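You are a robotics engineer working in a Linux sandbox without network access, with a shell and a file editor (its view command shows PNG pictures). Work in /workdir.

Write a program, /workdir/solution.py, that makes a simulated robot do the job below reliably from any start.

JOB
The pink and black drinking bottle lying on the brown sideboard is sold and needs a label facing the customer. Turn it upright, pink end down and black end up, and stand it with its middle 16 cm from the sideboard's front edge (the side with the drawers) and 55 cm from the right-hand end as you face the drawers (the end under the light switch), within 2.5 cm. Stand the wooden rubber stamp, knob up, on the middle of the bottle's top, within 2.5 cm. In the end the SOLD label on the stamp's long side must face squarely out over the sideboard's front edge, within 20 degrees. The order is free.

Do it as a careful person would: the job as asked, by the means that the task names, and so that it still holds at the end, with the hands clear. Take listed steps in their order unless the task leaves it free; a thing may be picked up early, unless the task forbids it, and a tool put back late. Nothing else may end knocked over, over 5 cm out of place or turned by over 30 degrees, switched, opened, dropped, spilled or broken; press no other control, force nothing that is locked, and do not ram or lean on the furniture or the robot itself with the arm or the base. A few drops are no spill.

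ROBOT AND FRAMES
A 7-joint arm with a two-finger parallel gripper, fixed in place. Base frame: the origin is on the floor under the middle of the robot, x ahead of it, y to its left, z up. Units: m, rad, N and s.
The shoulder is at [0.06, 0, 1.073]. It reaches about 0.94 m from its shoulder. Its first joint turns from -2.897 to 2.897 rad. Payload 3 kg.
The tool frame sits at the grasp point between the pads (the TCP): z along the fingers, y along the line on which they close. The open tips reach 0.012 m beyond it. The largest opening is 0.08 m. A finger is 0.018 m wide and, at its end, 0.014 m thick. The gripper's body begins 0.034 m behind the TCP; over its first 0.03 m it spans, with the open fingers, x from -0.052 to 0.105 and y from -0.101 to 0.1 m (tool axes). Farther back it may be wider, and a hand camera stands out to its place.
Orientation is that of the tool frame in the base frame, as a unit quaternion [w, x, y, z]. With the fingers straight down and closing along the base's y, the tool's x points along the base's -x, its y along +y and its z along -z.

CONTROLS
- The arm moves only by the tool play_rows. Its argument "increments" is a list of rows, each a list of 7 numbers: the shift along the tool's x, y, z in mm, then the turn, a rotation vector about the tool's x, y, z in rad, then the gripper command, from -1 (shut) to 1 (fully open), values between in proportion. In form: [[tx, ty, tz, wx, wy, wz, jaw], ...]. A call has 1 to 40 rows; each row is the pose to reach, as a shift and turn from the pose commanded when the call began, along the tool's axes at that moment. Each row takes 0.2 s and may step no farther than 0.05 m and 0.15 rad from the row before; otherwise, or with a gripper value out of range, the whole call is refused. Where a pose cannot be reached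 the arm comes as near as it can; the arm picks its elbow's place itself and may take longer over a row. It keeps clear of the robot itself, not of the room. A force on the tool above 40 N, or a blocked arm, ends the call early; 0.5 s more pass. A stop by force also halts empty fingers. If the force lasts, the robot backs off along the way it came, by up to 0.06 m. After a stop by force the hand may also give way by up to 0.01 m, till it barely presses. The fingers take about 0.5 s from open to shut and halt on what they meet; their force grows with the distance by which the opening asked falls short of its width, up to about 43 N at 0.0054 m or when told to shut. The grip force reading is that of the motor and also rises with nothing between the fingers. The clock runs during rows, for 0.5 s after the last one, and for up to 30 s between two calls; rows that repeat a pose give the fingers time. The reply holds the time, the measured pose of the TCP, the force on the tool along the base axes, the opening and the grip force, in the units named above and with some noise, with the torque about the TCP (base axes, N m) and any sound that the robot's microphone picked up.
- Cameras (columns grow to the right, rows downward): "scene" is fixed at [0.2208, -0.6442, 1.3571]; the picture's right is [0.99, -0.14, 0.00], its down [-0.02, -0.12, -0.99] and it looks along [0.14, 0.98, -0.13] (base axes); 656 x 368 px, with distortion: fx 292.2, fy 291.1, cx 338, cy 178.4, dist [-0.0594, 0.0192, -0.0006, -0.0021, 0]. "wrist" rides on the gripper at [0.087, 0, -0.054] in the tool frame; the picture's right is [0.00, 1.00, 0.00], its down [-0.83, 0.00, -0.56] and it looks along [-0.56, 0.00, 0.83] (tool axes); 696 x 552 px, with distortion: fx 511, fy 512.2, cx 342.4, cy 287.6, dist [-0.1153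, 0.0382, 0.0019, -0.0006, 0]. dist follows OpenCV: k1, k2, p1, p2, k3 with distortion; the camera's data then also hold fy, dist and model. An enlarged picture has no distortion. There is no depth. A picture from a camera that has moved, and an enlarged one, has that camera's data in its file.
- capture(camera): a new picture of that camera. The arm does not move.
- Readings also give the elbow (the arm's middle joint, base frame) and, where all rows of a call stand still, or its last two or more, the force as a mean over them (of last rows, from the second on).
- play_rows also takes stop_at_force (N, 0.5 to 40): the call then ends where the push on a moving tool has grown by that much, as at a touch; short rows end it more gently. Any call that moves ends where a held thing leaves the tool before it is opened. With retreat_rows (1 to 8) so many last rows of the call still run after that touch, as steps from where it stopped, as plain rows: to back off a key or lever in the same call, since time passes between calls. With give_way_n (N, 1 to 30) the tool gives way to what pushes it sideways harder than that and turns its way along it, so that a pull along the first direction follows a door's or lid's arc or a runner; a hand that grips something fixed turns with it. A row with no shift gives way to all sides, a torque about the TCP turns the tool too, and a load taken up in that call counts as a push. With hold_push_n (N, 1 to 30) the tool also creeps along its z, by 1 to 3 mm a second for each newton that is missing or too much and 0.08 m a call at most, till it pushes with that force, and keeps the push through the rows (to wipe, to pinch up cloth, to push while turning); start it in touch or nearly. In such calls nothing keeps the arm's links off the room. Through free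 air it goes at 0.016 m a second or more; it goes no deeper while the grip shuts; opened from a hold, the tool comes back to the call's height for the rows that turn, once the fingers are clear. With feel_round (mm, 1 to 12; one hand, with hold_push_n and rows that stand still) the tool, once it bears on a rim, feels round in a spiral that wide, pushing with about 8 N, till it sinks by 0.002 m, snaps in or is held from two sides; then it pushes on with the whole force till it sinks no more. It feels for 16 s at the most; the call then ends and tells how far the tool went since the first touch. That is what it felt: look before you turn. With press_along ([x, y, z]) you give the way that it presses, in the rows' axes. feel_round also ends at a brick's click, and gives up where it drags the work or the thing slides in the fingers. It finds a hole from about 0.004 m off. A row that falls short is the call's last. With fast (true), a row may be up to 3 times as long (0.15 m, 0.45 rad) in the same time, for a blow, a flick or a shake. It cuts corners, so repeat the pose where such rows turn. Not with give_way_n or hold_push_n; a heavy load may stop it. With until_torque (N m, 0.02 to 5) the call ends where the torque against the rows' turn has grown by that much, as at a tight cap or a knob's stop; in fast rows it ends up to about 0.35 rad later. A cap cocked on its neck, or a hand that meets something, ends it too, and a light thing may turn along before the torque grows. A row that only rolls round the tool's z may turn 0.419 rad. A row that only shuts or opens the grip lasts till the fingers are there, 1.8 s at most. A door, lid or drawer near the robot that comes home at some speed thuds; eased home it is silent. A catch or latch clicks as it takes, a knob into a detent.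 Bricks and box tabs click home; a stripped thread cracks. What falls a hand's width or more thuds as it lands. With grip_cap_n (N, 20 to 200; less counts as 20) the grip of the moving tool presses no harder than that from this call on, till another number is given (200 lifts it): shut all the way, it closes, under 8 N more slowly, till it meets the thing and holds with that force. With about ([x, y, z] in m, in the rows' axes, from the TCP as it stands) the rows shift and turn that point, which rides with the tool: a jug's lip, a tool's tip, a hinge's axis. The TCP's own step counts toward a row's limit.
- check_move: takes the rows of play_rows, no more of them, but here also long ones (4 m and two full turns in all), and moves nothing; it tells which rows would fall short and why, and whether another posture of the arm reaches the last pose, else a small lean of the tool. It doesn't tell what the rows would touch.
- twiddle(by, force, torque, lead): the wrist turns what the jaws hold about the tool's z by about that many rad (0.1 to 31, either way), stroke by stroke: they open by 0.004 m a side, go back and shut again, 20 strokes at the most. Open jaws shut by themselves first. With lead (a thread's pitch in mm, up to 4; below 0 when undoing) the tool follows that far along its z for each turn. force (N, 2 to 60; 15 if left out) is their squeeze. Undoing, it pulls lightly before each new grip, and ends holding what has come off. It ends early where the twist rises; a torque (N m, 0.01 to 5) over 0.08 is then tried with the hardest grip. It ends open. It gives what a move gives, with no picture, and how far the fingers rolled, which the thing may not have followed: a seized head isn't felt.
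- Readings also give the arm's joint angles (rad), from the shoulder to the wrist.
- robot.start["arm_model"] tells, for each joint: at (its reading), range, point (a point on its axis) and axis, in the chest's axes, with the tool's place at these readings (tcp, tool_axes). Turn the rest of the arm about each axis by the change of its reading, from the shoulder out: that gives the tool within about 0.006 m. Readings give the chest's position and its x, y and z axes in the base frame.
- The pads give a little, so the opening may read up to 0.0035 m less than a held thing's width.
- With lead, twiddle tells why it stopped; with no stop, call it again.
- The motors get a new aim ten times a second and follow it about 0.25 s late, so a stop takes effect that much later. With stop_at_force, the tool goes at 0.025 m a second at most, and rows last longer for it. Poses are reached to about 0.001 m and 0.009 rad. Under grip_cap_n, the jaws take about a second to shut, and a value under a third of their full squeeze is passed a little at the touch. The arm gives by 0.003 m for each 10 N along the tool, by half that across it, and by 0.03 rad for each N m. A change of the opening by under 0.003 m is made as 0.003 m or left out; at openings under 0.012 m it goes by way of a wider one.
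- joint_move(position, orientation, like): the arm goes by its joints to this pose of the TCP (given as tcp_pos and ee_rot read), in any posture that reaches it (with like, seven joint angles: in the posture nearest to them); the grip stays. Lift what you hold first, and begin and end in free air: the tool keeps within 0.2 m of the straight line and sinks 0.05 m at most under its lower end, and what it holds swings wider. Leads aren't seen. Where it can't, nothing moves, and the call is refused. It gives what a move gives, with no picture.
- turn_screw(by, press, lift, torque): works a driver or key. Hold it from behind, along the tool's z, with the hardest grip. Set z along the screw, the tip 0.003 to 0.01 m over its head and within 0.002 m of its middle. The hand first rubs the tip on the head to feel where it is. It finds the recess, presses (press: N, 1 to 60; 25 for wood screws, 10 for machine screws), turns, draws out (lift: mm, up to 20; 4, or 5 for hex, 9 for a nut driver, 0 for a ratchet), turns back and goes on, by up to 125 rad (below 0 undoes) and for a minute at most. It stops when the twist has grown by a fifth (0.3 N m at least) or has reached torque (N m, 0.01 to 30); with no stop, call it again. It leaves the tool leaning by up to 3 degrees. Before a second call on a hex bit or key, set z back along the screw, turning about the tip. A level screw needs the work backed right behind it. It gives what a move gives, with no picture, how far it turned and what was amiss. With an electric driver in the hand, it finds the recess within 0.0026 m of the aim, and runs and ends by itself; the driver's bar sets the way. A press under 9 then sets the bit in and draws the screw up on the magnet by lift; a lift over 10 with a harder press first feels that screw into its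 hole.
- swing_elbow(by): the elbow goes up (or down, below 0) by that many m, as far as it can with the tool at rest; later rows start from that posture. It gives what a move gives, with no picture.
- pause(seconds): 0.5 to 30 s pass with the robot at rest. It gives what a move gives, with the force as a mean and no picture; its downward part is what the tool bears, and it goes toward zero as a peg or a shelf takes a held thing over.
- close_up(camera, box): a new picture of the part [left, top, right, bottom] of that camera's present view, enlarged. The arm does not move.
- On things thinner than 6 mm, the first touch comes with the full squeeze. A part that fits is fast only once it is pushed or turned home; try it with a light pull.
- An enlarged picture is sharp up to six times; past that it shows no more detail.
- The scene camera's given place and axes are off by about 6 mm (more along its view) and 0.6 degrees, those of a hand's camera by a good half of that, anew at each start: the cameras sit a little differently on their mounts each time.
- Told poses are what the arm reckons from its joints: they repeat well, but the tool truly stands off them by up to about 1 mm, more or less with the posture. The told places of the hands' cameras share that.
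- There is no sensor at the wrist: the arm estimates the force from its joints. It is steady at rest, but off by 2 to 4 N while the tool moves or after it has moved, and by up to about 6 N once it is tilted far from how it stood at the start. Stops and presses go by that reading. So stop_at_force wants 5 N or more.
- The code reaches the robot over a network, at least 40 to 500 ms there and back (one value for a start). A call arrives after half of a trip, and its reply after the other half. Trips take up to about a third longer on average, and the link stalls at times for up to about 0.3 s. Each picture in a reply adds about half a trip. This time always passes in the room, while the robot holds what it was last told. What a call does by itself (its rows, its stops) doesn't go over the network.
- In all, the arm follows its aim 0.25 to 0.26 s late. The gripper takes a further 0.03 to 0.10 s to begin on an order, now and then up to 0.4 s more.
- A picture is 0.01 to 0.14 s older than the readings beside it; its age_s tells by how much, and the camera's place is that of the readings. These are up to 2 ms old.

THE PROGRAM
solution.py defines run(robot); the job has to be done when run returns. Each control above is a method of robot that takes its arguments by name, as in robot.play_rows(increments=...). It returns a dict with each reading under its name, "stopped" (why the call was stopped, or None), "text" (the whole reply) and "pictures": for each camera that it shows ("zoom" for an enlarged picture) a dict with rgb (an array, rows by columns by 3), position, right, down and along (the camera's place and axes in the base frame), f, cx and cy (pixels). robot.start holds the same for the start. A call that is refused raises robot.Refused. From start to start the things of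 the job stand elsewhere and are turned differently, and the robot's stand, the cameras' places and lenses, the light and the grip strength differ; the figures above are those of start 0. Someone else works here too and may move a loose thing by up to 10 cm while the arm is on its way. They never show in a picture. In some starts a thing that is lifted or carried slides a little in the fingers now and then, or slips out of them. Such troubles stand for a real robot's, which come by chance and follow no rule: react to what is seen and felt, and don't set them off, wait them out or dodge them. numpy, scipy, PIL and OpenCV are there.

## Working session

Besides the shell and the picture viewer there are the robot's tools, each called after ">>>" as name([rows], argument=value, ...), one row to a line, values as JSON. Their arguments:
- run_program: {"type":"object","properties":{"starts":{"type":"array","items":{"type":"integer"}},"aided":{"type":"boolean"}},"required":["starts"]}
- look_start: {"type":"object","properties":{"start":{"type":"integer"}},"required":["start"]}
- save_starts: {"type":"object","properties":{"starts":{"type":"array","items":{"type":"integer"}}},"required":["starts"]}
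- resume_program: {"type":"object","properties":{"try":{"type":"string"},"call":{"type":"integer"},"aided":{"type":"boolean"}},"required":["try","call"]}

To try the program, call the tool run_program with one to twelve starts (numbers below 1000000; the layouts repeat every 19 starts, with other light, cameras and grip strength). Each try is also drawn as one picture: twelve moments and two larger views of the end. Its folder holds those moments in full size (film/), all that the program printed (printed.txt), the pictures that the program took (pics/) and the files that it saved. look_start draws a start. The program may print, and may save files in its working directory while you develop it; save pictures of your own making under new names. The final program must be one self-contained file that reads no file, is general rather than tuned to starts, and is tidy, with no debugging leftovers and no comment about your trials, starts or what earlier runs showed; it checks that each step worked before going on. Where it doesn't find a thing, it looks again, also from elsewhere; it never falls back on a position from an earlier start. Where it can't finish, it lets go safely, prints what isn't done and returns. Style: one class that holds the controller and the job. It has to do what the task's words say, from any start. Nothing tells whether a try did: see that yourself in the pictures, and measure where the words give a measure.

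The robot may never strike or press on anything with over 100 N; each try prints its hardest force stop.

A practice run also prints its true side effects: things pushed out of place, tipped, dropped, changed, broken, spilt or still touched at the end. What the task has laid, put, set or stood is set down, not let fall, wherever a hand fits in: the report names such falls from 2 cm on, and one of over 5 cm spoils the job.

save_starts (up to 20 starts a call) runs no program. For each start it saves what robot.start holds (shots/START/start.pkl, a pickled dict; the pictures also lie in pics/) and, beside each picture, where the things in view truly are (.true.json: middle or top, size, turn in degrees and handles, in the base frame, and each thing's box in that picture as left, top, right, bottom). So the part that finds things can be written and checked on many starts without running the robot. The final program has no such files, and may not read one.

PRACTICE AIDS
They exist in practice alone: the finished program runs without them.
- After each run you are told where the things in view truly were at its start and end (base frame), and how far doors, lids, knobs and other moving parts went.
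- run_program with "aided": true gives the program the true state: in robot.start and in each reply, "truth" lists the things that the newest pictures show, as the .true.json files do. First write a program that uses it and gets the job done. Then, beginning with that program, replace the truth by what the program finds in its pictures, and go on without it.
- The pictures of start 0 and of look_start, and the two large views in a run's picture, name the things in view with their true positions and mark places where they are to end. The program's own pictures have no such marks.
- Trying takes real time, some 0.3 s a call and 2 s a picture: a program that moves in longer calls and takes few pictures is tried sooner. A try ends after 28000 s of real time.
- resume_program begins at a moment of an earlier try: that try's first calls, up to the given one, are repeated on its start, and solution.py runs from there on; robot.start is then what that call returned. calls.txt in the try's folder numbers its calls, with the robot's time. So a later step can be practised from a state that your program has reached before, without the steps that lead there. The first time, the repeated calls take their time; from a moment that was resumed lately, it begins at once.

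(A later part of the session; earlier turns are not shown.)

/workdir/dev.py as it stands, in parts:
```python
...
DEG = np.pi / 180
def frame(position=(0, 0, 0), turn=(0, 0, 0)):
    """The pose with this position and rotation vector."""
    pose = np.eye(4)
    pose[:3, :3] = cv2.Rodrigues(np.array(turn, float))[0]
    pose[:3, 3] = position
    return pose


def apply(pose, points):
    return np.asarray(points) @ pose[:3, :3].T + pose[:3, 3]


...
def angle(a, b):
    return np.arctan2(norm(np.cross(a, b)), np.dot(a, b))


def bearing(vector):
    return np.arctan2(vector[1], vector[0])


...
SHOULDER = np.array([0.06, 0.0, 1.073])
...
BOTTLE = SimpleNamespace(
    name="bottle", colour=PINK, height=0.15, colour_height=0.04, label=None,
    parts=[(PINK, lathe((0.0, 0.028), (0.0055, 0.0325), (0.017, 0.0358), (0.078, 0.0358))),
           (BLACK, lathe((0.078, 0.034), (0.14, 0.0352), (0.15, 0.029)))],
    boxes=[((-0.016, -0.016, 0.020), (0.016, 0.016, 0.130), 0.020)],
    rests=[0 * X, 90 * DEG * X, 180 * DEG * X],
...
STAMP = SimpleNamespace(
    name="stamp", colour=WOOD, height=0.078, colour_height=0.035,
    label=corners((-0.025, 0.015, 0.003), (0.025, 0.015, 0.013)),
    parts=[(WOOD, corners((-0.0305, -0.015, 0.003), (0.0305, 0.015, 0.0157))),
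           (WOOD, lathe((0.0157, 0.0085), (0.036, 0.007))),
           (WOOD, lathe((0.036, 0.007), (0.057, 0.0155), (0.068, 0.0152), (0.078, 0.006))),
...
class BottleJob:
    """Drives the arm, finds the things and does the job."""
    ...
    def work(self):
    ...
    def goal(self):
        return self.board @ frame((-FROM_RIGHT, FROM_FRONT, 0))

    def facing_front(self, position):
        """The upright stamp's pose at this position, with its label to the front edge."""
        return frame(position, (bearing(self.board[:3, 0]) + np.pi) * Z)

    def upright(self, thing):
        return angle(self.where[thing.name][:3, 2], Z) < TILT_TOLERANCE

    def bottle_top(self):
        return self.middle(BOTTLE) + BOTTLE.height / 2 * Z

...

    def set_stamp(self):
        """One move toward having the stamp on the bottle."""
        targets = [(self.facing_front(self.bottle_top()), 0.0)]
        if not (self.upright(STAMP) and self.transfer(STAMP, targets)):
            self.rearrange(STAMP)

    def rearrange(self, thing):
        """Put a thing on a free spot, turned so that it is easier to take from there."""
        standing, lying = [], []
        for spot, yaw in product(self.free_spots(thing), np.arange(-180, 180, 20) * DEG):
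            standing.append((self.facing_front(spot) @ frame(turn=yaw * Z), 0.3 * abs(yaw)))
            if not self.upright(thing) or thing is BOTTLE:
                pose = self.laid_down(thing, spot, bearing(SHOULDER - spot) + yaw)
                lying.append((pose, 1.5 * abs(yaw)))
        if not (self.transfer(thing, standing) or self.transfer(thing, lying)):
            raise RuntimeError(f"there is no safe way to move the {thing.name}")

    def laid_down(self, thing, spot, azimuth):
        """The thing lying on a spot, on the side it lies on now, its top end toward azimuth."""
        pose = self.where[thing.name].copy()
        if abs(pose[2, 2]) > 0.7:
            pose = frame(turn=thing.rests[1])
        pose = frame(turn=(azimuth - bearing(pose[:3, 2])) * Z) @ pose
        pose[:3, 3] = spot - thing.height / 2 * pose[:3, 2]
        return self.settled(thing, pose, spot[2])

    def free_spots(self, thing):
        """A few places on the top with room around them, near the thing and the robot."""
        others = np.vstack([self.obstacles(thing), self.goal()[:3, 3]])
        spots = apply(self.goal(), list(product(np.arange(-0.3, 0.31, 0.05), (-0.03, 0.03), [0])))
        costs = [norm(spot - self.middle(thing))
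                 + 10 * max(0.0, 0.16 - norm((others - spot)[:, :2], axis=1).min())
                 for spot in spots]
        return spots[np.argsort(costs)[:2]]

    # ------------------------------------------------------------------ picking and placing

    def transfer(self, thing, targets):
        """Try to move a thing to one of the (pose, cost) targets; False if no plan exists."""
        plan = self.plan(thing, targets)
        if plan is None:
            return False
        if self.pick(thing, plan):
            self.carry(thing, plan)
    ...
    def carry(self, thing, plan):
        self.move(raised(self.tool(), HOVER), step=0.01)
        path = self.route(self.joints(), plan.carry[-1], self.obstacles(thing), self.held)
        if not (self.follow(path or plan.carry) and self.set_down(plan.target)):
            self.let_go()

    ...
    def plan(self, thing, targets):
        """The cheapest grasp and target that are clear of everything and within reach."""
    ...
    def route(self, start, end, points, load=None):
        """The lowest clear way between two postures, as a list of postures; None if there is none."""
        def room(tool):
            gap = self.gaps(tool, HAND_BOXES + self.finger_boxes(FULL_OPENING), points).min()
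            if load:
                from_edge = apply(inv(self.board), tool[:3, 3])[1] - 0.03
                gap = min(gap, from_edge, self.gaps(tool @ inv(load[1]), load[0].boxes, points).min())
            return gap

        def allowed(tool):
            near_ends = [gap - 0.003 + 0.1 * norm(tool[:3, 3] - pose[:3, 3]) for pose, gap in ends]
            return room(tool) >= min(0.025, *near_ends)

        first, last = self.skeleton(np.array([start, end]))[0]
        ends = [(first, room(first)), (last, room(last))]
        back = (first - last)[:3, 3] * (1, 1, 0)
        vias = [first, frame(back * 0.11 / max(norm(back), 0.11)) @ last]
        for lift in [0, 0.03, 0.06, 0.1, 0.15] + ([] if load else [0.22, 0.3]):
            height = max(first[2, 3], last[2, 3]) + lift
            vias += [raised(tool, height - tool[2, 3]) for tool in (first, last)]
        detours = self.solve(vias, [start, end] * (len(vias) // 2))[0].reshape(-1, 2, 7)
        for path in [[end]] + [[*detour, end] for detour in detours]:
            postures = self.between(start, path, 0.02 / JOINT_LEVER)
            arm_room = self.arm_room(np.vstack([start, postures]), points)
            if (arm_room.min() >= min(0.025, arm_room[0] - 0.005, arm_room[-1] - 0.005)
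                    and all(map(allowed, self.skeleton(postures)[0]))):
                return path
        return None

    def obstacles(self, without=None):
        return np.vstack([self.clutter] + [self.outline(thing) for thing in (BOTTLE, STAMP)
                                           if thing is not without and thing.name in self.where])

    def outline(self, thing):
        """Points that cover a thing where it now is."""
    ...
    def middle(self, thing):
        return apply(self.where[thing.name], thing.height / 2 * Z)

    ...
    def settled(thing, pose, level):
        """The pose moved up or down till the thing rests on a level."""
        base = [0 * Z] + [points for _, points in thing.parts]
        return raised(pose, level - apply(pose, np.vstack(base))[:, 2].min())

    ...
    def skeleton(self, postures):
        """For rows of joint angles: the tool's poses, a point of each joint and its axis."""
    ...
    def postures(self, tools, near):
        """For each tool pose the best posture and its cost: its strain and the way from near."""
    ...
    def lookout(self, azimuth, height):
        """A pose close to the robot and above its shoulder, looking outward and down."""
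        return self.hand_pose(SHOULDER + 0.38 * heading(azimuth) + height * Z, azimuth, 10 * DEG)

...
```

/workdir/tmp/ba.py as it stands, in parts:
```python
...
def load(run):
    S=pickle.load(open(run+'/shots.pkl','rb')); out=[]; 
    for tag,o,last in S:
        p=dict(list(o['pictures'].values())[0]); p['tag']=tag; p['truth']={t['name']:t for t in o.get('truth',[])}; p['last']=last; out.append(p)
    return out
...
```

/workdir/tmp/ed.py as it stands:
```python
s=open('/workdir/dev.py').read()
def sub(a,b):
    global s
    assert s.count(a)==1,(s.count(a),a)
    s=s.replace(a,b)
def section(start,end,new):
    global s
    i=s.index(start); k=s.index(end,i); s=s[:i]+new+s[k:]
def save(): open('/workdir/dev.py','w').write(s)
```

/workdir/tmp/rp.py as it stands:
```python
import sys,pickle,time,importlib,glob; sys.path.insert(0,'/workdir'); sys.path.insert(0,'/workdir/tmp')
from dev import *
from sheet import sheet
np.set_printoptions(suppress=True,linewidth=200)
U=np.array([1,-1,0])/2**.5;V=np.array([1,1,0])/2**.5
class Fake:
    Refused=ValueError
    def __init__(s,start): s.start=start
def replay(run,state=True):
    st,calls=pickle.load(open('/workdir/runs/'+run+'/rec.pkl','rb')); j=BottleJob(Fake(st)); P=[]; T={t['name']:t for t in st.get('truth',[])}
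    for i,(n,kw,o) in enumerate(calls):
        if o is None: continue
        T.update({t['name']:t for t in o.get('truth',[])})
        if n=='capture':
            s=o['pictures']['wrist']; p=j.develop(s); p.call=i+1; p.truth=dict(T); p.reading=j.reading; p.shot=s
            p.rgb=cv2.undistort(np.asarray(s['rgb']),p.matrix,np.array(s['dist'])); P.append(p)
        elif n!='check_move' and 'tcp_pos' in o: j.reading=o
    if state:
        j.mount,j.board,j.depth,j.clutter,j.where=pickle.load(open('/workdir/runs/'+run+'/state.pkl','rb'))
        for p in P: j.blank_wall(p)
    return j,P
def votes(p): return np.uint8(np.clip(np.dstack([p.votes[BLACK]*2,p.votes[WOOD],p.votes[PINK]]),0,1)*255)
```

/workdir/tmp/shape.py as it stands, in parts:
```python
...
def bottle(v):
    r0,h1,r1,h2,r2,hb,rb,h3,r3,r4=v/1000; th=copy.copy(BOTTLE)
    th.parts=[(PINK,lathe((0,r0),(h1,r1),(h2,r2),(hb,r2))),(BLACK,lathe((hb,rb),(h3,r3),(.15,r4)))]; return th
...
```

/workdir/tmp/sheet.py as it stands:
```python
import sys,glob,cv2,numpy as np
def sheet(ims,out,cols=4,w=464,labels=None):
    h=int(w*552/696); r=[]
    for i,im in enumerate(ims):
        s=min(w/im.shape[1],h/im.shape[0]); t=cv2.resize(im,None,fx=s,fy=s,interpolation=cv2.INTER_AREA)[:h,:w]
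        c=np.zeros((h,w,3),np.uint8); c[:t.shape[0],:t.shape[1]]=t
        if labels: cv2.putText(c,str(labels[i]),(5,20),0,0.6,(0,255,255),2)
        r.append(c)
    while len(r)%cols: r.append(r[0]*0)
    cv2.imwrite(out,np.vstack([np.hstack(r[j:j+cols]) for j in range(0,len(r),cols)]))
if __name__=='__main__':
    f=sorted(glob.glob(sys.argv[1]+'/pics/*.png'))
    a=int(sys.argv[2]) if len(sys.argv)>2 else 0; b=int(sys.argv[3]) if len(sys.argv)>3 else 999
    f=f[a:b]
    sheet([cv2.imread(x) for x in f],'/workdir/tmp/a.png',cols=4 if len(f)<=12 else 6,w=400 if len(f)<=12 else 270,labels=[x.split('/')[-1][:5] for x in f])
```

```bash
cd /workdir && python3 tmp/sum.py 014; grep -v OFFPOSTURE runs/014_start2/log.txt | cut -c1-210 | sed -n 1,140p
```

```text
1 L1 OFFPOSTURE [ 1.25  0.03  0.04  1.62 -0.  B [45/-137>45/135] h(2,1,w71,0.92) . . OFFPOSTURE [ 0.37  0.    0.02  2.26  0.0 OFFPOSTURE [ 0.3   0.05  0.01  2.2   0.1 S [10/-8>10/60] OFFPOSTURE [ 0.52  0.01 -0.08  2.2  -0.0 OFFPOSTURE [ 0.59 -0.01 -0.1   2.22 -0.1 h(1,5,w25,0.65) . . . OFFPOSTURE [ 1.21 -0.01  0.01  1.9  -0.1 t197.3 lo 0.62 
2 L2 OFFPOSTURE [ 0.78  0.08  0.17  1.47 -0.0 OFFPOSTURE [ 0.81 -0.04 -0.11  1.79  0.0 B [45/-137>45/90] h(2,2,w71,0.97) . . S [20/93>20/165] h(7,3,w27,0.96) !set_down LET_GO STOP:the held thing left the tool; the commanded p THUD !follow !travel . . REARRANGE S [45/-139>45/65] REFUSED joint_move it found no way there !follow LET_GO . . REARRANGE S [45/-139>45/65] !still_there !pick . . REARRANGE S NOPLAN S [0/38>0/64] h(5,2,w16,0.99) . . REARRANGE S [20/64>70/-175] h(3,1,w30,0.99) . . S [10/97>10/-45] h(6,1,w26,0.85) . . t492.9 lo 0.68 
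5 L5 OFFPOSTURE [ 1.34 -0.13 -0.16  1.78 -0.0 B [45/-137>45/120] h(3,6,w71,0.92) . . S [0/109>0/180] OFFPOSTURE [ 0.76  0.1  -0.03  2.04  0.  h(4,1,w25,0.98) . . . . . t191.4 lo 0.65 
9 L9 REFUSED joint_move it found no way there !follow !travel OFFPOSTURE [ 1.31 -0.06 -0.08  1.72 -0.0 B [45/-136>45/135] h(3,3,w71,0.95) . OFFPOSTURE [ 0.48  0.05 -0.01  2.24 -0.1 . S [20/-40>20/30] h(3,3,w26,0.68) . . OFFPOSTURE [ 1.11 -0.08  0.02  1.98 -0.1 t197.6 lo 0.7 
> survey  call 0 pic 0 t 0
 < recognise 0.80 bottle [0.384 0.708 0.839] tilt 90 yaw 133 err [-1. -3.  3.] truth tilt 90 yaw 135.0 m0.61 pic 11 cpu 0.6
 < recognise 1.36 stamp [0.568 0.479 0.842] tilt 0 yaw -115 err [-1. -2.  3.] truth tilt 0 yaw -115.0 m0.59 pic 11 cpu 2.9
< survey None board [0.802 0.054 0.803] -45.1 depth 0.438 clutter 13661  pic 11 cpu 16.3
> transfer bottle call 34 pic 11 t 47.1
 < plan  grasp@[-0.     0.004  0.128] pick [  45.    0. -137.] place [45.  0. 90.] n 1 3  pic 11 cpu 2.0
 > pick bottle call 34 pic 11 t 47.1
  < still_there True bottle [0.384 0.708 0.839] tilt 90 yaw 135 err [-1. -3.  3.] truth tilt 90 yaw 135.0 m0.83 pic 12 cpu 0.1
  < still_there True bottle [0.385 0.709 0.839] tilt 90 yaw 134 err [-0. -2.  3.] truth tilt 90 yaw 135.0 m0.97 pic 13 cpu 0.2
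 < pick True w 0.071 q [ 1.13  0.74 -0.02  1.69 -1.74  0.24 -1.15]  pic 13 cpu 0.3
 > carry bottle call 44 pic 13 t 78.8
   < measure_hold None shift [ 0.8 -0.3 -1.9] turn [-0.9  1.7 -0.8] w 0.071 m0.97 pic 14 cpu 0.2
   stop stopped in row 13: the force on the tool changed by as much as was asked; the commanded pose now lies on the row's line, as far along as the tool got  [0.5266 0.5502 0.9316] [-2.2, 0.0, 0.2]
   < move False   pic 14 cpu 0.0
   < release None   pic 14 cpu 0.0
  < set_down True w 0.0801 q [ 0.64  0.37  0.14  1.94  1.08  0.56 -1.7 ]  pic 14 cpu 0.3
 < carry None w 0.0801 q [ 0.64  0.37  0.14  1.94  1.08  0.56 -1.7 ]  pic 14 cpu 0.9
< transfer True   pic 14 cpu 3.2
> inspect bottle call 57 pic 14 t 100.3
 < recognise 0.40 bottle [0.526 0.559 0.878] tilt 0 yaw -154 err [-0.  0.  3.] truth tilt 0 yaw 82.0 m0.66 pic 15 cpu 0.2
 < sharpen False bottle [0.526 0.559 0.878] tilt 0 yaw -154 err [-0.  0.  3.] truth tilt 0 yaw 82.0 m0.90 pic 15 cpu 0.0
 < recognise 0.78 bottle [0.527 0.559 0.878] tilt 0 yaw -145 err [1. 0. 3.] truth tilt 0 yaw 82.0 m0.63 pic 16 cpu 0.2
 < sharpen True bottle [0.526 0.558 0.88 ] tilt 0 yaw -142 err [ 0. -1.  5.] truth tilt 0 yaw 82.0 m0.89 pic 16 cpu 0.3
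< inspect None   pic 16 cpu 1.9
> inspect stamp call 63 pic 16 t 108.3
 < recognise 0.26 stamp [0.567 0.48  0.842] tilt 0 yaw -119 err [-2. -1.  3.] truth tilt 0 yaw -115.0 m0.57 pic 17 cpu 0.5
 < sharpen False stamp [0.567 0.48  0.842] tilt 0 yaw -119 err [-2. -1.  3.] truth tilt 0 yaw -115.0 m0.76 pic 17 cpu 0.0
 < recognise 0.60 stamp [0.57  0.479 0.842] tilt 0 yaw -113 err [ 1. -2.  3.] truth tilt 0 yaw -115.0 m0.64 pic 18 cpu 0.4
 < sharpen True stamp [0.569 0.48  0.839] tilt 0 yaw -117 err [-0. -1.  0.] truth tilt 0 yaw -115.0 m0.93 pic 18 cpu 0.2
< inspect None   pic 18 cpu 2.6
> transfer stamp call 73 pic 18 t 124.8
 < plan  grasp@[0.001 0.001 0.047] pick [20.  0. 93.] place [ 20.   0. 165.] n 1 3  pic 18 cpu 1.7
 > pick stamp call 73 pic 18 t 124.8
  < still_there True stamp [0.569 0.48  0.839] tilt 0 yaw -114 err [ 0. -1.  0.] truth tilt 0 yaw -115.0 m0.95 pic 19 cpu 0.1
  < still_there True stamp [0.569 0.481 0.839] tilt 0 yaw -115 err [-0. -0.  0.] truth tilt 0 yaw -115.0 m0.92 pic 20 cpu 0.1
 < pick True w 0.0273 q [ 0.65  0.68  0.09  1.74  0.43  0.56 -1.3 ]  pic 20 cpu 0.2
 > carry stamp call 80 pic 20 t 137.7
   < measure_hold None shift [ 2.8 -0.9 -6.6] turn [ 0.1  2.  -2. ] w 0.027 m0.96 pic 21 cpu 0.1
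   < still_there True bottle [0.528 0.558 0.88 ] tilt 0 yaw -140 err [ 2. -1.  5.] truth tilt 0 yaw 82.0 m0.86 pic 21 cpu 0.1
  < set_down False w 0.0255 q [ 0.72  0.77  0.13  1.11  0.19  1.41 -2.14]  pic 21 cpu 0.3
  > let_go stamp call 88 pic 21 t 150.8
   stop the held thing left the tool; the commanded pose is now the measured one  [0.57   0.4781 1.0327] [-1.6, 0.2, 0.5]
   THUD
    < follow False   pic 21 cpu 0.0
   < travel False   pic 21 cpu 0.3
   < release None   pic 21 cpu 0.0
  < let_go None   pic 21 cpu 0.3
 < carry None w 0.0502 q [ 0.67  0.31  0.    1.64  0.3   1.03 -1.15]  pic 21 cpu 0.9
< transfer True   pic 21 cpu 2.8
> inspect bottle call 95 pic 21 t 162.6
 < recognise 0.39 bottle [0.526 0.559 0.878] tilt 0 yaw -152 err [-0.  0.  3.] truth tilt 0 yaw 81.0 m0.63 pic 22 cpu 0.2
 < sharpen False bottle [0.526 0.559 0.878] tilt 0 yaw -152 err [-0.  0.  3.] truth tilt 0 yaw 81.0 m0.89 pic 22 cpu 0.0
 < recognise 0.64 bottle [0.526 0.559 0.878] tilt 0 yaw -152 err [-0.  0.  3.] truth tilt 0 yaw 81.0 m0.62 pic 23 cpu 0.3
 < sharpen True bottle [0.526 0.558 0.879] tilt 0 yaw -150 err [ 0. -1.  4.] truth tilt 0 yaw 81.0 m0.76 pic 23 cpu 0.3
< inspect None   pic 23 cpu 2.2
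> inspect stamp call 100 pic 23 t 168.8
 < recognise 0.38 stamp [0.492 0.411 0.818] tilt 90 yaw -49 err [-1. -1.  2.] truth tilt 89 yaw -50.0 m0.71 pic 24 cpu 0.5
 < sharpen False stamp [0.492 0.411 0.818] tilt 90 yaw -49 err [-1. -1.  2.] truth tilt 89 yaw -50.0 m0.88 pic 24 cpu 0.0
 < recognise 0.77 stamp [0.492 0.411 0.818] tilt 90 yaw -49 err [-1. -1.  2.] truth tilt 89 yaw -50.0 m0.62 pic 25 cpu 0.6
 < sharpen True stamp [0.493 0.411 0.817] tilt 90 yaw -49 err [ 0. -1.  1.] truth tilt 89 yaw -50.0 m0.90 pic 25 cpu 0.3
< inspect None   pic 25 cpu 3.0
> rearrange stamp call 107 pic 25 t 179.8
 > transfer stamp call 107 pic 25 t 179.8
  < plan  grasp@[-0.    -0.004  0.06 ] pick [  45.    0. -139.] place [45.  0. 65.] n 1 3  pic 25 cpu 10.6
  > pick stamp call 107 pic 25 t 179.8
   < still_there True stamp [0.493 0.411 0.817] tilt 90 yaw -50 err [ 0. -1.  1.] truth tilt 89 yaw -50.0 m0.93 pic 26 cpu 0.1
   < still_there True stamp [0.493 0.411 0.817] tilt 90 yaw -50 err [-0. -1.  1.] truth tilt 89 yaw -50.0 m0.91 pic 27 cpu 0.1
  < pick True w 0.0304 q [-0.21  0.73  0.87  2.2  -2.56  0.46 -1.05]  pic 27 cpu 0.3
  > carry stamp call 118 pic 27 t 207.9
   REFUSED joint_move it found no way there; nothing moved
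   < follow False   pic 27 cpu 0.0
   > let_go stamp call 120 pic 27 t 212.1
   stop stopped in row 8: the force on the tool changed by as much as was asked; the commanded pose now lies on the row's line, as far along as the tool got  [0.4766 0.3972 0.82  ] [-2.1, 3.0, 2.1]
    < move False   pic 27 cpu 0.0
    < release None   pic 27 cpu 0.0
   < let_go None   pic 27 cpu 0.3
  < carry None w 0.0504 q [-0.32  0.47  0.97  2.38 -2.56  0.38 -0.89]  pic 27 cpu 1.0
 < transfer True   pic 27 cpu 11.8
< rearrange None   pic 27 cpu 11.9
> inspect bottle call 126 pic 27 t 223.1
 < recognise 0.28 bottle [0.526 0.56  0.878] tilt 0 yaw -157 err [-0.  1.  3.] truth tilt 0 yaw 81.0 m0.63 pic 28 cpu 0.2
 < sharpen False bottle [0.526 0.56  0.878] tilt 0 yaw -157 err [-0.  1.  3.] truth tilt 0 yaw 81.0 m0.78 pic 28 cpu 0.0
 < recognise 0.52 bottle [0.527 0.559 0.878] tilt 0 yaw -157 err [1. 0. 3.] truth tilt 0 yaw 81.0 m0.62 pic 29 cpu 0.2
 < sharpen True bottle [0.526 0.558 0.881] tilt 0 yaw -156 err [-0. -1.  6.] truth tilt 0 yaw 81.0 m0.74 pic 29 cpu 0.2
< inspect None   pic 29 cpu 2.1
> inspect stamp call 135 pic 29 t 236.8
 < recognise 0.40 stamp [0.493 0.41  0.818] tilt 90 yaw -49 err [-1. -1.  2.] truth tilt 89 yaw -49.0 m0.67 pic 30 cpu 0.3
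 < sharpen False stamp [0.493 0.41  0.818] tilt 90 yaw -49 err [-1. -1.  2.] truth tilt 89 yaw -49.0 m0.90 pic 30 cpu 0.0
 < recognise 0.79 stamp [0.494 0.41  0.818] tilt 90 yaw -49 err [ 0. -1.  2.] truth tilt 89 yaw -49.0 m0.81 pic 31 cpu 0.3
 < sharpen True stamp [0.494 0.411 0.816] tilt 90 yaw -49 err [ 0. -0.  0.] truth tilt 89 yaw -49.0 m0.92 pic 31 cpu 0.2
< inspect None   pic 31 cpu 2.1
> rearrange stamp call 140 pic 31 t 244.2
 > transfer stamp call 140 pic 31 t 244.2
  < plan  grasp@[-0.    -0.004  0.06 ] pick [  45.    0. -139.] place [45.  0. 65.] n 3 3  pic 31 cpu 9.7
  > pick stamp call 140 pic 31 t 244.2
   < still_there False stamp [0.563 0.372 0.816] tilt 90 yaw -51 err [-12.   5.   0.] truth tilt 89 yaw -52.0 m0.90 pic 32 cpu 0.1
  < pick False w 0.0504 q [-0.39  0.52  1.03  2.38 -2.54  0.39 -0.98]  pic 32 cpu 0.2
 < transfer True   pic 32 cpu 9.9
< rearrange None   pic 32 cpu 9.9
> inspect bottle call 148 pic 32 t 265.4
 < recognise 0.29 bottle [0.526 0.56  0.878] tilt 0 yaw -177 err [-0.  1.  3.] truth tilt 0 yaw 81.0 m0.63 pic 33 cpu 0.2
 < sharpen False bottle [0.526 0.56  0.878] tilt 0 yaw -177 err [-0.  1.  3.] truth tilt 0 yaw 81.0 m0.79 pic 33 cpu 0.0
 < recognise 0.67 bottle [0.526 0.56  0.878] tilt 0 yaw -177 err [-0.  1.  3.] truth tilt 0 yaw 81.0 m0.66 pic 34 cpu 0.2
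 < sharpen True bottle [0.526 0.558 0.88 ] tilt 0 yaw -178 err [-0. -1.  5.] truth tilt 0 yaw 81.0 m0.88 pic 34 cpu 0.2
< inspect None   pic 34 cpu 2.4
> inspect stamp call 157 pic 34 t 280.1
 < recognise 0.39 stamp [0.575 0.366 0.818] tilt 90 yaw -51 err [-1. -1.  2.] truth tilt 89 yaw -52.0 m0.62 pic 35 cpu 0.5
 < sharpen False stamp [0.575 0.366 0.818] tilt 90 yaw -51 err [-1. -1.  2.] truth tilt 89 yaw -52.0 m0.89 pic 35 cpu 0.0
 < recognise 0.79 stamp [0.576 0.366 0.818] tilt 90 yaw -52 err [-0. -1.  2.] truth tilt 89 yaw -52.0 m0.74 pic 36 cpu 0.5
 < sharpen True stamp [0.576 0.367 0.815] tilt 90 yaw -52 err [ 0. -0. -1.] truth tilt 89 yaw -52.0 m0.92 pic 36 cpu 0.3
< inspect None   pic 36 cpu 3.0
> rearrange stamp call 162 pic 36 t 288.3
 > transfer stamp call 162 pic 36 t 288.3
  < plan None   pic 36 cpu 23.5
 < transfer False   pic 36 cpu 23.5
 > transfer stamp call 162 pic 36 t 288.3
  < plan  grasp@[-0.    -0.002  0.034] pick [ 0.  0. 38.] place [ 0.  0. 64.] n 1 3  pic 36 cpu 14.8
  > pick stamp call 162 pic 36 t 288.3
   < still_there True stamp [0.576 0.367 0.815] tilt 90 yaw -51 err [ 0. -0. -1.] truth tilt 89 yaw -52.0 m0.94 pic 37 cpu 0.1
   < still_there True stamp [0.578 0.366 0.815] tilt 90 yaw -55 err [ 2. -1. -1.] truth tilt 89 yaw -52.0 m0.97 pic 38 cpu 0.1
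  < pick True w 0.0156 q [ 0.62  0.63 -0.01  1.87  0.01  0.65 -0.06]  pic 38 cpu 0.3
  > carry stamp call 170 pic 38 t 330.6
    < measure_hold None shift [-5.3  0.5  1.2] turn [ 0.  -2.2 -0.3] w 0.0156 m0.99 pic 39 cpu 0.1
   stop stopped in row 14: the force on the tool changed by as much as was asked; the commanded pose now lies on the row's line, as far along as the tool got  [0.4109 0.7284 0.817 ] [-1.0, 1.4, 0.4]
    < move False   pic 39 cpu 0.0
    < release None   pic 39 cpu 0.0
   < set_down True w 0.0497 q [ 1.12  1.11  0.01  0.8  -0.01  1.2   0.  ]  pic 39 cpu 0.2
  < carry None w 0.0497 q [ 1.12  1.11  0.01  0.8  -0.01  1.2   0.  ]  pic 39 cpu 0.9
 < transfer True   pic 39 cpu 16.1
< rearrange None   pic 39 cpu 39.6
> inspect bottle call 181 pic 39 t 351.1
 < recognise 0.35 bottle [0.526 0.559 0.878] tilt 0 yaw -158 err [ 0. -0.  3.] truth tilt 0 yaw 81.0 m0.65 pic 40 cpu 0.2
 < sharpen False bottle [0.526 0.559 0.878] tilt 0 yaw -158 err [ 0. -0.  3.] truth tilt 0 yaw 81.0 m0.85 pic 40 cpu 0.0
 < recognise 0.64 bottle [0.526 0.559 0.878] tilt 0 yaw -158 err [ 0. -0.  3.] truth tilt 0 yaw 81.0 m0.63 pic 41 cpu 0.3
 < sharpen True bottle [0.526 0.558 0.88 ] tilt 0 yaw -157 err [-0. -1.  5.] truth tilt 0 yaw 81.0 m0.79 pic 41 cpu 0.2
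< inspect None   pic 41 cpu 2.7
> inspect stamp call 188 pic 41 t 361.6
 < recognise 0.41 stamp [0.408 0.717 0.818] tilt 90 yaw -26 err [ 1. -3.  2.] truth tilt 89 yaw -26.0 m0.63 pic 42 cpu 0.7
 < sharpen False stamp [0.408 0.717 0.818] tilt 90 yaw -26 err [ 1. -3.  2.] truth tilt 89 yaw -26.0 m0.91 pic 42 cpu 0.0
 < recognise 0.79 stamp [0.407 0.718 0.818] tilt 90 yaw -25 err [-0. -2.  2.] truth tilt 89 yaw -26.0 m0.56 pic 43 cpu 0.3
```

```bash
cd /workdir/tmp && cat t1.py; nproc; ls ../runs; cat > map.py <<'E'
from rp import *
j,P=replay('014_start2')
im=np.full((500,1450,3),255,np.uint8)
def px(p): q=apply(inv(j.board),p); return np.c_[(q[:,0]+1.4)*1000,470-q[:,1]*1000].astype(int),q[:,2]
p,z=px(j.clutter)
for i in np.argsort(z): cv2.circle(im,tuple(map(int,p[i])),3,(int(255-min(255,z[i]*1000)),100,int(min(255,z[i]*1000))),-1)
for th in (BOTTLE,STAMP):
    for q in px(j.outline(th))[0]: cv2.circle(im,tuple(map(int,q)),1,(0,0,0),-1)
cv2.circle(im,(850,310),36,(0,200,0),2); cv2.line(im,(0,470),(1400,470),(0,0,0)); cv2.line(im,(1400,0),(1400,470),(0,0,0))
for x in range(0,1401,100): cv2.putText(im,'%.1f'%((x-1400)/1000),(x-15,490),0,0.4,(0,0,0))
cv2.imwrite('a.png',im); print(apply(inv(j.board),SHOULDER))
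E
python3 map.py
```

```text
from rp import *
for r in('013_start25','013_start2','013_start5','013_start9','013_start14'):
    j,P=replay(r); j.reading=[p for p in P if p.call<27][-1].reading; t=time.time()
    p=j.plan(BOTTLE,[(j.goal() @ frame(turn=yaw * DEG * Z), 0.0) for yaw in range(0, 360, 15)])
    print(r,'%.1f'%(time.time()-t),np.round(p.grasp[:3,2:].T,3).tolist(),'\n',np.round(p.approach,2).tolist(),'\n',np.round(p.carry,2).tolist())
    j.where['bottle']=j.goal(); j.reading={'joint angles':p.carry[-1]}; t=time.time()
    if j.where['stamp'][0,1]<0 : pass
    if (j.where['stamp'][0,1]>0): j.where['stamp']=j.where['stamp']@frame(turn=np.pi*Z)
    p=j.plan(STAMP,[(j.facing_front(j.bottle_top()), 0.0)])
    print('  stamp %.1f'%(time.time()-t),np.round(p.grasp[:3,2:].T,3).tolist(),'\n',np.round(p.approach,2).tolist(),'\n',np.round(p.carry,2).tolist())
2
002_start1
003_start0
004_start0
005_start1
005_start14
005_start2
005_start9
006_start22
006_start23
006_start24
006_start25
006_start26
006_start27
006_start29
006_start30
007_start29
008_start27
009_start27
010_start0
011_start0
012_start0
012_start22
013_start1
013_start12
013_start14
013_start18
013_start2
013_start25
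013_start27
013_start29
013_start30
013_start5
013_start7
013_start9
014_start1
014_start2
014_start5
014_start9
[-0.48561527 -0.56292821  0.27024543]
```

View /workdir/tmp/a.png

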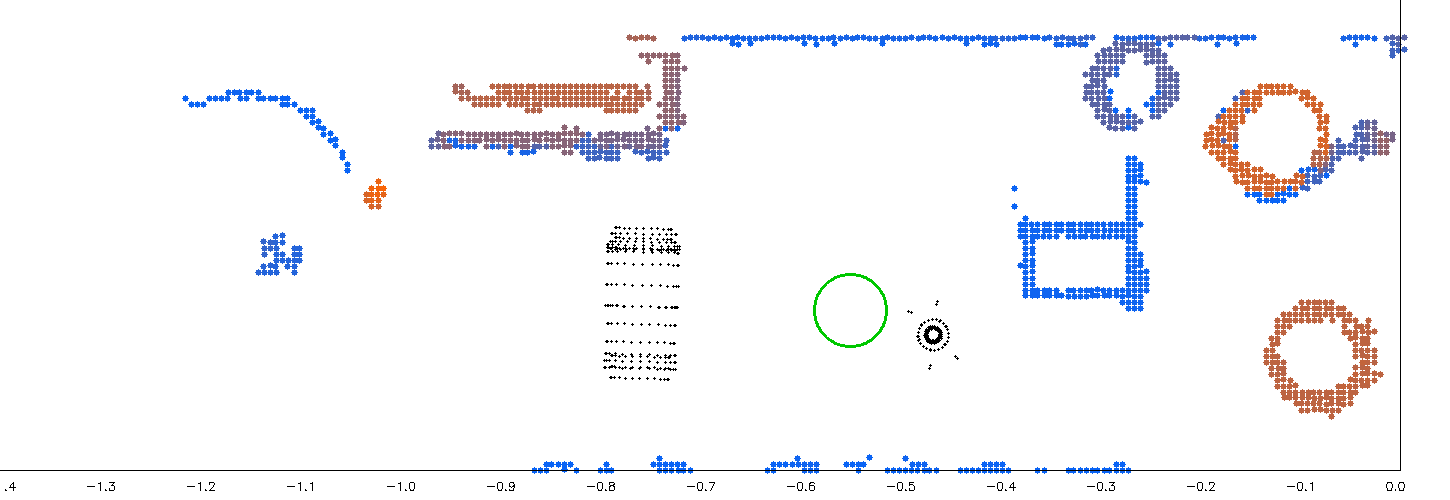

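```bash
cd /workdir/tmp && cat > e1.py <<'E'
from ed import *
section('    def set_stamp(self):','    def laid_down(', '''    def set_stamp(self):
        """One move toward having the stamp on the bottle."""
        if not self.transfer(STAMP, [(self.facing_front(self.bottle_top()), 0.0)]):
            self.rearrange(STAMP)

    def rearrange(self, thing):
        """Put a thing on a free spot, turned so that it is easier to take from there."""
        spots, yaws = self.free_spots(thing), np.arange(-180, 180, 20) * DEG
        choices = [[(self.facing_front(spot) @ frame(turn=yaw * Z), 0.3 * abs(yaw)) for yaw in yaws]
                   for spot in spots]
        if thing is BOTTLE or not self.upright(thing):
            choices += [[(self.laid_down(thing, spot, bearing(SHOULDER - spot) + yaw), 1.5 * abs(yaw))
                         for yaw in yaws] for spot in spots]
        if not any(self.transfer(thing, targets) for targets in choices):
            raise RuntimeError(f"there is no safe way to move the {thing.name}")

''')
section('    def free_spots(self','    # ------------------------------------------------------------------ picking', '''    def free_spots(self, thing):
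        """A place with room around it on either side of the bottle's place, the nearer first."""
        others = np.vstack([self.obstacles(thing), self.goal()[:3, 3] + BOTTLE.height * Z])
        needed = thing.height / 2 + 0.03 + np.minimum(others[:, 2] - self.board[2, 3], 0.09)

        def cost(spot):
            lacking = np.max(needed - norm((others - spot)[:, :2], axis=1))
            return norm(spot - self.middle(thing)) + 10 * max(0.0, lacking)

        grid = np.array(list(product(np.arange(0.12, 0.35, 0.02), (-0.05, -0.02, 0.01), [0])))
        sides = [apply(self.goal(), grid * (side, 1, 1)) for side in (-1, 1)]
        return sorted((min(spots, key=cost) for spots in sides), key=cost)

''')
sub('''for lift in [0, 0.03, 0.06, 0.1, 0.15] + ([] if load else [0.22, 0.3]):''','''for lift in [0, 0.03, 0.06, 0.1, 0.15, 0.2] + ([] if load else [0.3]):''')
save()
E
python3 e1.py; cat > t3.py <<'E'
from rp import *
import copy
# planning-only simulation of recovery from random fallen poses
which=sys.argv[1]; seed=int(sys.argv[2]); N=int(sys.argv[3])
J=[]
for r in ('014_start2','014_start1','014_start5','014_start9'):
    st,calls=pickle.load(open('/workdir/runs/'+r+'/rec.pkl','rb')); j=BottleJob(Fake(st))
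    j.mount,j.board,j.depth,j.clutter,j.where=pickle.load(open('/workdir/runs/'+r+'/state.pkl','rb')); j.w0=dict(j.where); J.append(j)
def rand_pose(j,th,rng,centre,rad):
    for _ in range(1000):
        k=rng.choice(len(th.rests),p=[.1,.35,.35,.1,.1] if th is STAMP else [.1,.8,.1])
        P=frame(turn=rng.uniform(-np.pi,np.pi)*Z)@frame(turn=th.rests[k])
        c=apply(j.board,np.r_[centre+rng.normal(0,rad,2),0]); P[:3,3]=c-th.height/2*P[:3,2]; P=j.settled(th,P,j.board[2,3])
        j.where[th.name]=P; o=j.outline(th); b=apply(inv(j.board),j.middle(th))
        if b[1]>0.02 and b[1]<0.4 and cKDTree(j.obstacles(th)).query(o)[0].min()>0.004 and norm((j.middle(BOTTLE)-j.middle(STAMP))[:2])>0.05: return k,b
for it in range(seed,seed+N):
    rng=np.random.default_rng(it); j=J[it%4]; j.where=dict(j.w0)
    j.reading={'joint angles':j.postures([j.lookout(bearing(j.goal()[:3,3]-SHOULDER),0.2)],np.array([0.8,0,0,2,0,1,0]))[0][0]}
    if which=='s':
        j.where['bottle']=j.goal(); th=STAMP; k,b=rand_pose(j,STAMP,rng,np.array([-.5,.16]),0.09)
    else:
        th=BOTTLE; k,b=rand_pose(j,BOTTLE,rng,np.array([-.66,.18]),0.09)
    yaw=(bearing(j.where[th.name][:3,2])-bearing(j.board[:3,0]))/DEG
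    ev=[]; t=time.time()
    def tr(thing,targets):
        p=j.plan(thing,targets)
        if p is None: ev.append('x'); return False
        a=angle((j.where[thing.name]@p.grasp)[:3,2],-Z)/DEG; c=angle((p.target@p.grasp)[:3,2],-Z)/DEG
        top=max(T[2,3] for T in j.skeleton(np.array(p.carry))[0])-j.board[2,3]
        q=apply(inv(j.board),p.target[:3,3])
        ev.append('%s[%.0f>%.0f %s(%.2f,%.2f) z%.2f q5 %.1f/%.1f]'%(thing.name[0],a,c,'up' if p.target[2,2]>.9 else 'LIE',q[0],q[1],top,p.approach[-1][4],p.carry[-1][4])); j.where[thing.name]=p.target; return True
    j.transfer=tr; j.inspect=lambda th:None
    try: j.work(); r='ok'
    except RuntimeError as e: r='FAIL '+str(e)
    print(it,'rest',k,'at %.2f %.2f'%tuple(b[:2]),'yaw %.0f'%((yaw+180)%360-180),' '.join(ev[:9]),r,'%.0fs'%(time.time()-t),flush=True)
E
export OMP_NUM_THREADS=1 OPENBLAS_NUM_THREADS=1; (timeout 550 python3 t3.py s 0 30 > s0.txt 2>&1 &) ; timeout 550 python3 t3.py s 30 30 > s1.txt 2>&1; sleep 5; cat s0.txt s1.txt
```

```text
0 rest 2 at -0.44 0.17 yaw 52 x x x s[0>0 LIE(-0.36,0.15) z0.07 q5 -0.1/0.0] x s[20>70 up(-0.37,0.11) z0.15 q5 0.1/1.3] s[0>0 up(-0.55,0.16) z0.23 q5 0.0/-0.0] ok 13s
1 rest 2 at -0.47 0.04 yaw -63 x x x x s[0>0 LIE(-0.39,0.15) z0.04 q5 0.0/0.0] x s[20>70 up(-0.37,0.11) z0.15 q5 0.3/1.6] s[0>0 up(-0.55,0.16) z0.23 q5 0.0/-0.0] ok 10s
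2 rest 2 at -0.53 0.23 yaw -143 x x x x x FAIL there is no safe way to move the stamp 0s
3 rest 0 at -0.46 0.11 yaw 45 s[10>10 up(-0.55,0.16) z0.23 q5 0.3/-0.2] ok 1s
4 rest 3 at -0.48 0.30 yaw 61 x x x x x FAIL there is no safe way to move the stamp 1s
5 rest 0 at -0.55 0.09 yaw 45 s[20>20 up(-0.55,0.16) z0.23 q5 -0.1/0.0] ok 2s
6 rest 2 at -0.73 0.15 yaw 79 x s[20>70 up(-0.75,0.14) z0.15 q5 0.1/-0.9] s[0>0 up(-0.55,0.16) z0.23 q5 0.0/0.0] ok 4s
7 rest 2 at -0.52 0.08 yaw -82 x x x x s[10>10 LIE(-0.40,0.15) z0.05 q5 0.0/0.2] x s[20>70 up(-0.39,0.11) z0.15 q5 0.7/1.5] s[0>0 up(-0.55,0.16) z0.23 q5 0.0/-0.0] ok 16s
8 rest 1 at -0.62 0.13 yaw 131 x x x x x FAIL there is no safe way to move the stamp 1s
9 rest 3 at -0.65 0.22 yaw -32 x x x s[16>16 LIE(-0.76,0.18) z0.25 q5 1.1/-0.3] s[26>80 up(-0.55,0.16) z0.30 q5 -0.7/1.4] ok 3s
10 rest 2 at -0.42 0.24 yaw 4 x s[10>80 up(-0.75,0.14) z0.29 q5 0.1/-1.2] s[0>0 up(-0.55,0.16) z0.23 q5 0.0/0.0] ok 5s
11 rest 1 at -0.39 0.11 yaw -45 s[20>70 up(-0.55,0.16) z0.44 q5 0.8/2.6] ok 1s
12 rest 1 at -0.43 0.23 yaw 116 x x x x x FAIL there is no safe way to move the stamp 1s
13 rest 4 at -0.46 0.13 yaw 40 x x x x s[16>16 LIE(-0.40,0.15) z0.05 q5 0.2/0.5] s[26>80 up(-0.55,0.16) z0.34 q5 -0.4/-1.0] ok 17s
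14 rest 2 at -0.50 0.21 yaw 153 x x x x x FAIL there is no safe way to move the stamp 0s
15 rest 2 at -0.63 0.08 yaw -111 x s[20>70 up(-0.75,0.11) z0.12 q5 -0.3/-1.1] s[0>0 up(-0.55,0.16) z0.23 q5 -0.0/0.0] ok 5s
16 rest 2 at -0.45 0.13 yaw -37 x x x s[0>0 LIE(-0.36,0.15) z0.08 q5 -0.0/0.0] x s[20>70 up(-0.37,0.11) z0.15 q5 0.1/1.3] s[0>0 up(-0.55,0.16) z0.23 q5 0.0/-0.0] ok 14s
17 rest 3 at -0.55 0.05 yaw -77 x x x s[16>16 LIE(-0.75,0.15) z0.05 q5 0.1/-0.2] s[36>70 up(-0.55,0.16) z0.34 q5 -1.2/1.3] ok 3s
18 rest 1 at -0.44 0.06 yaw 33 s[32>58 up(-0.55,0.16) z0.30 q5 0.4/2.3] ok 1s
19 rest 1 at -0.46 0.10 yaw 108 x x x s[0>0 LIE(-0.77,0.14) z0.20 q5 -0.4/0.0] s[20>70 up(-0.55,0.16) z0.24 q5 0.2/-2.7] ok 4s
20 rest 1 at -0.58 0.08 yaw 161 x x x x x FAIL there is no safe way to move the stamp 0s
21 rest 2 at -0.66 0.31 yaw 173 x x x x x FAIL there is no safe way to move the stamp 1s
22 rest 1 at -0.62 0.10 yaw -153 x s[20>70 up(-0.75,0.11) z0.24 q5 0.1/-1.8] s[0>0 up(-0.55,0.16) z0.23 q5 0.0/0.0] ok 4s
23 rest 2 at -0.42 0.21 yaw -98 x x x x x FAIL there is no safe way to move the stamp 0s
24 rest 1 at -0.60 0.14 yaw -79 x x x x x FAIL there is no safe way to move the stamp 0s
25 rest 0 at -0.41 0.11 yaw 45 s[0>0 up(-0.55,0.16) z0.23 q5 -0.0/0.0] ok 2s
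26 rest 2 at -0.40 0.30 yaw 39 x x x x x FAIL there is no safe way to move the stamp 1s
27 rest 2 at -0.41 0.06 yaw 68 x s[45>45 up(-0.39,0.11) z0.09 q5 0.2/0.7] s[0>0 up(-0.55,0.16) z0.23 q5 0.0/-0.0] ok 4s
28 rest 0 at -0.50 0.05 yaw 45 s[10>10 up(-0.55,0.16) z0.23 q5 0.2/0.2] ok 4s
29 rest 1 at -0.47 0.16 yaw 143 x x x x x FAIL there is no safe way to move the stamp 0s
30 rest 2 at -0.58 0.28 yaw -93 x x x x x FAIL there is no safe way to move the stamp 2s
31 rest 4 at -0.45 0.07 yaw 69 x x x x s[22>22 LIE(-0.40,0.15) z0.06 q5 0.4/-0.9] s[36>70 up(-0.55,0.16) z0.39 q5 1.9/-0.1] ok 8s
32 rest 1 at -0.50 0.22 yaw -19 x x x x s[32>32 LIE(-0.40,0.13) z0.05 q5 0.7/0.9] s[32>58 up(-0.55,0.16) z0.24 q5 0.9/0.2] ok 22s
33 rest 1 at -0.45 0.16 yaw -20 s[20>70 up(-0.55,0.16) z0.24 q5 0.5/-2.5] ok 0s
34 rest 2 at -0.44 0.20 yaw -58 x x x x s[32>32 LIE(-0.38,0.15) z0.05 q5 1.2/2.1] x s[20>70 up(-0.39,0.11) z0.15 q5 0.3/1.4] s[0>0 up(-0.55,0.16) z0.23 q5 0.0/-0.0] ok 16s
35 rest 0 at -0.63 0.15 yaw 45 s[58>58 up(-0.55,0.16) z0.33 q5 -1.1/-0.7] ok 2s
36 rest 2 at -0.47 0.16 yaw 139 x x x x x FAIL there is no safe way to move the stamp 0s
37 rest 2 at -0.62 0.22 yaw -167 x s[45>45 up(-0.75,0.14) z0.24 q5 -0.6/0.7] s[0>0 up(-0.55,0.16) z0.23 q5 0.0/-0.0] ok 8s
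38 rest 2 at -0.43 0.17 yaw 45 x s[10>80 up(-0.75,0.14) z0.29 q5 0.1/-1.2] s[0>0 up(-0.55,0.16) z0.23 q5 0.0/0.0] ok 4s
39 rest 2 at -0.48 0.08 yaw 149 x x x x s[0>0 LIE(-0.36,0.14) z0.05 q5 -0.0/-0.1] x s[10>80 up(-0.39,0.11) z0.24 q5 -0.2/1.6] s[0>0 up(-0.55,0.16) z0.23 q5 0.0/-0.0] ok 9s
40 rest 2 at -0.57 0.23 yaw -155 x x x x x FAIL there is no safe way to move the stamp 0s
41 rest 4 at -0.50 0.21 yaw -38 x x x x x FAIL there is no safe way to move the stamp 0s
42 rest 2 at -0.43 0.24 yaw 113 x s[10>80 up(-0.75,0.14) z0.29 q5 -0.6/-1.0] s[0>0 up(-0.55,0.16) z0.23 q5 0.0/0.0] ok 5s
43 rest 2 at -0.55 0.08 yaw -29 x x x x x FAIL there is no safe way to move the stamp 21s
44 rest 1 at -0.47 0.26 yaw -132 x x x x x FAIL there is no safe way to move the stamp 2s
45 rest 2 at -0.49 0.24 yaw 145 x x x x x FAIL there is no safe way to move the stamp 0s
46 rest 4 at -0.50 0.12 yaw 76 x x x x x FAIL there is no safe way to move the stamp 0s
47 rest 2 at -0.34 0.10 yaw -109 x s[20>70 up(-0.39,0.11) z0.19 q5 0.0/1.5] s[0>0 up(-0.55,0.16) z0.23 q5 0.0/-0.0] ok 4s
48 rest 1 at -0.48 0.29 yaw -10 x x x x x FAIL there is no safe way to move the stamp 1s
49 rest 1 at -0.48 0.02 yaw -11 s[20>70 up(-0.55,0.16) z0.24 q5 0.7/-2.5] ok 0s
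50 rest 2 at -0.44 0.04 yaw -105 x x s[45>45 up(-0.39,0.11) z0.09 q5 -2.7/-0.0] s[0>0 up(-0.55,0.16) z0.23 q5 0.0/0.0] ok 17s
51 rest 4 at -0.49 0.27 yaw 155 x x x x x FAIL there is no safe way to move the stamp 1s
52 rest 2 at -0.48 0.18 yaw -56 x x s[45>45 up(-0.37,0.11) z0.09 q5 1.5/1.0] s[0>0 up(-0.55,0.16) z0.23 q5 0.0/-0.0] ok 6s
53 rest 0 at -0.42 0.08 yaw 45 s[0>0 up(-0.55,0.16) z0.23 q5 0.0/-0.0] ok 3s
54 rest 3 at -0.61 0.21 yaw -155 s[36>70 up(-0.55,0.16) z0.44 q5 -0.8/1.1] ok 1s
55 rest 3 at -0.53 0.29 yaw 178 x x x x x FAIL there is no safe way to move the stamp 1s
56 rest 2 at -0.43 0.35 yaw 40 x x x x x FAIL there is no safe way to move the stamp 1s
57 rest 2 at -0.36 0.28 yaw 124 x x x x x FAIL there is no safe way to move the stamp 1s
58 rest 1 at -0.69 0.03 yaw 92 x x x s[10>10 LIE(-0.77,0.15) z0.08 q5 0.1/-0.4] s[32>58 up(-0.55,0.16) z0.34 q5 -1.7/2.3] ok 16s
59 rest 1 at -0.51 0.06 yaw -167 x x x x x FAIL there is no safe way to move the stamp 0s
```

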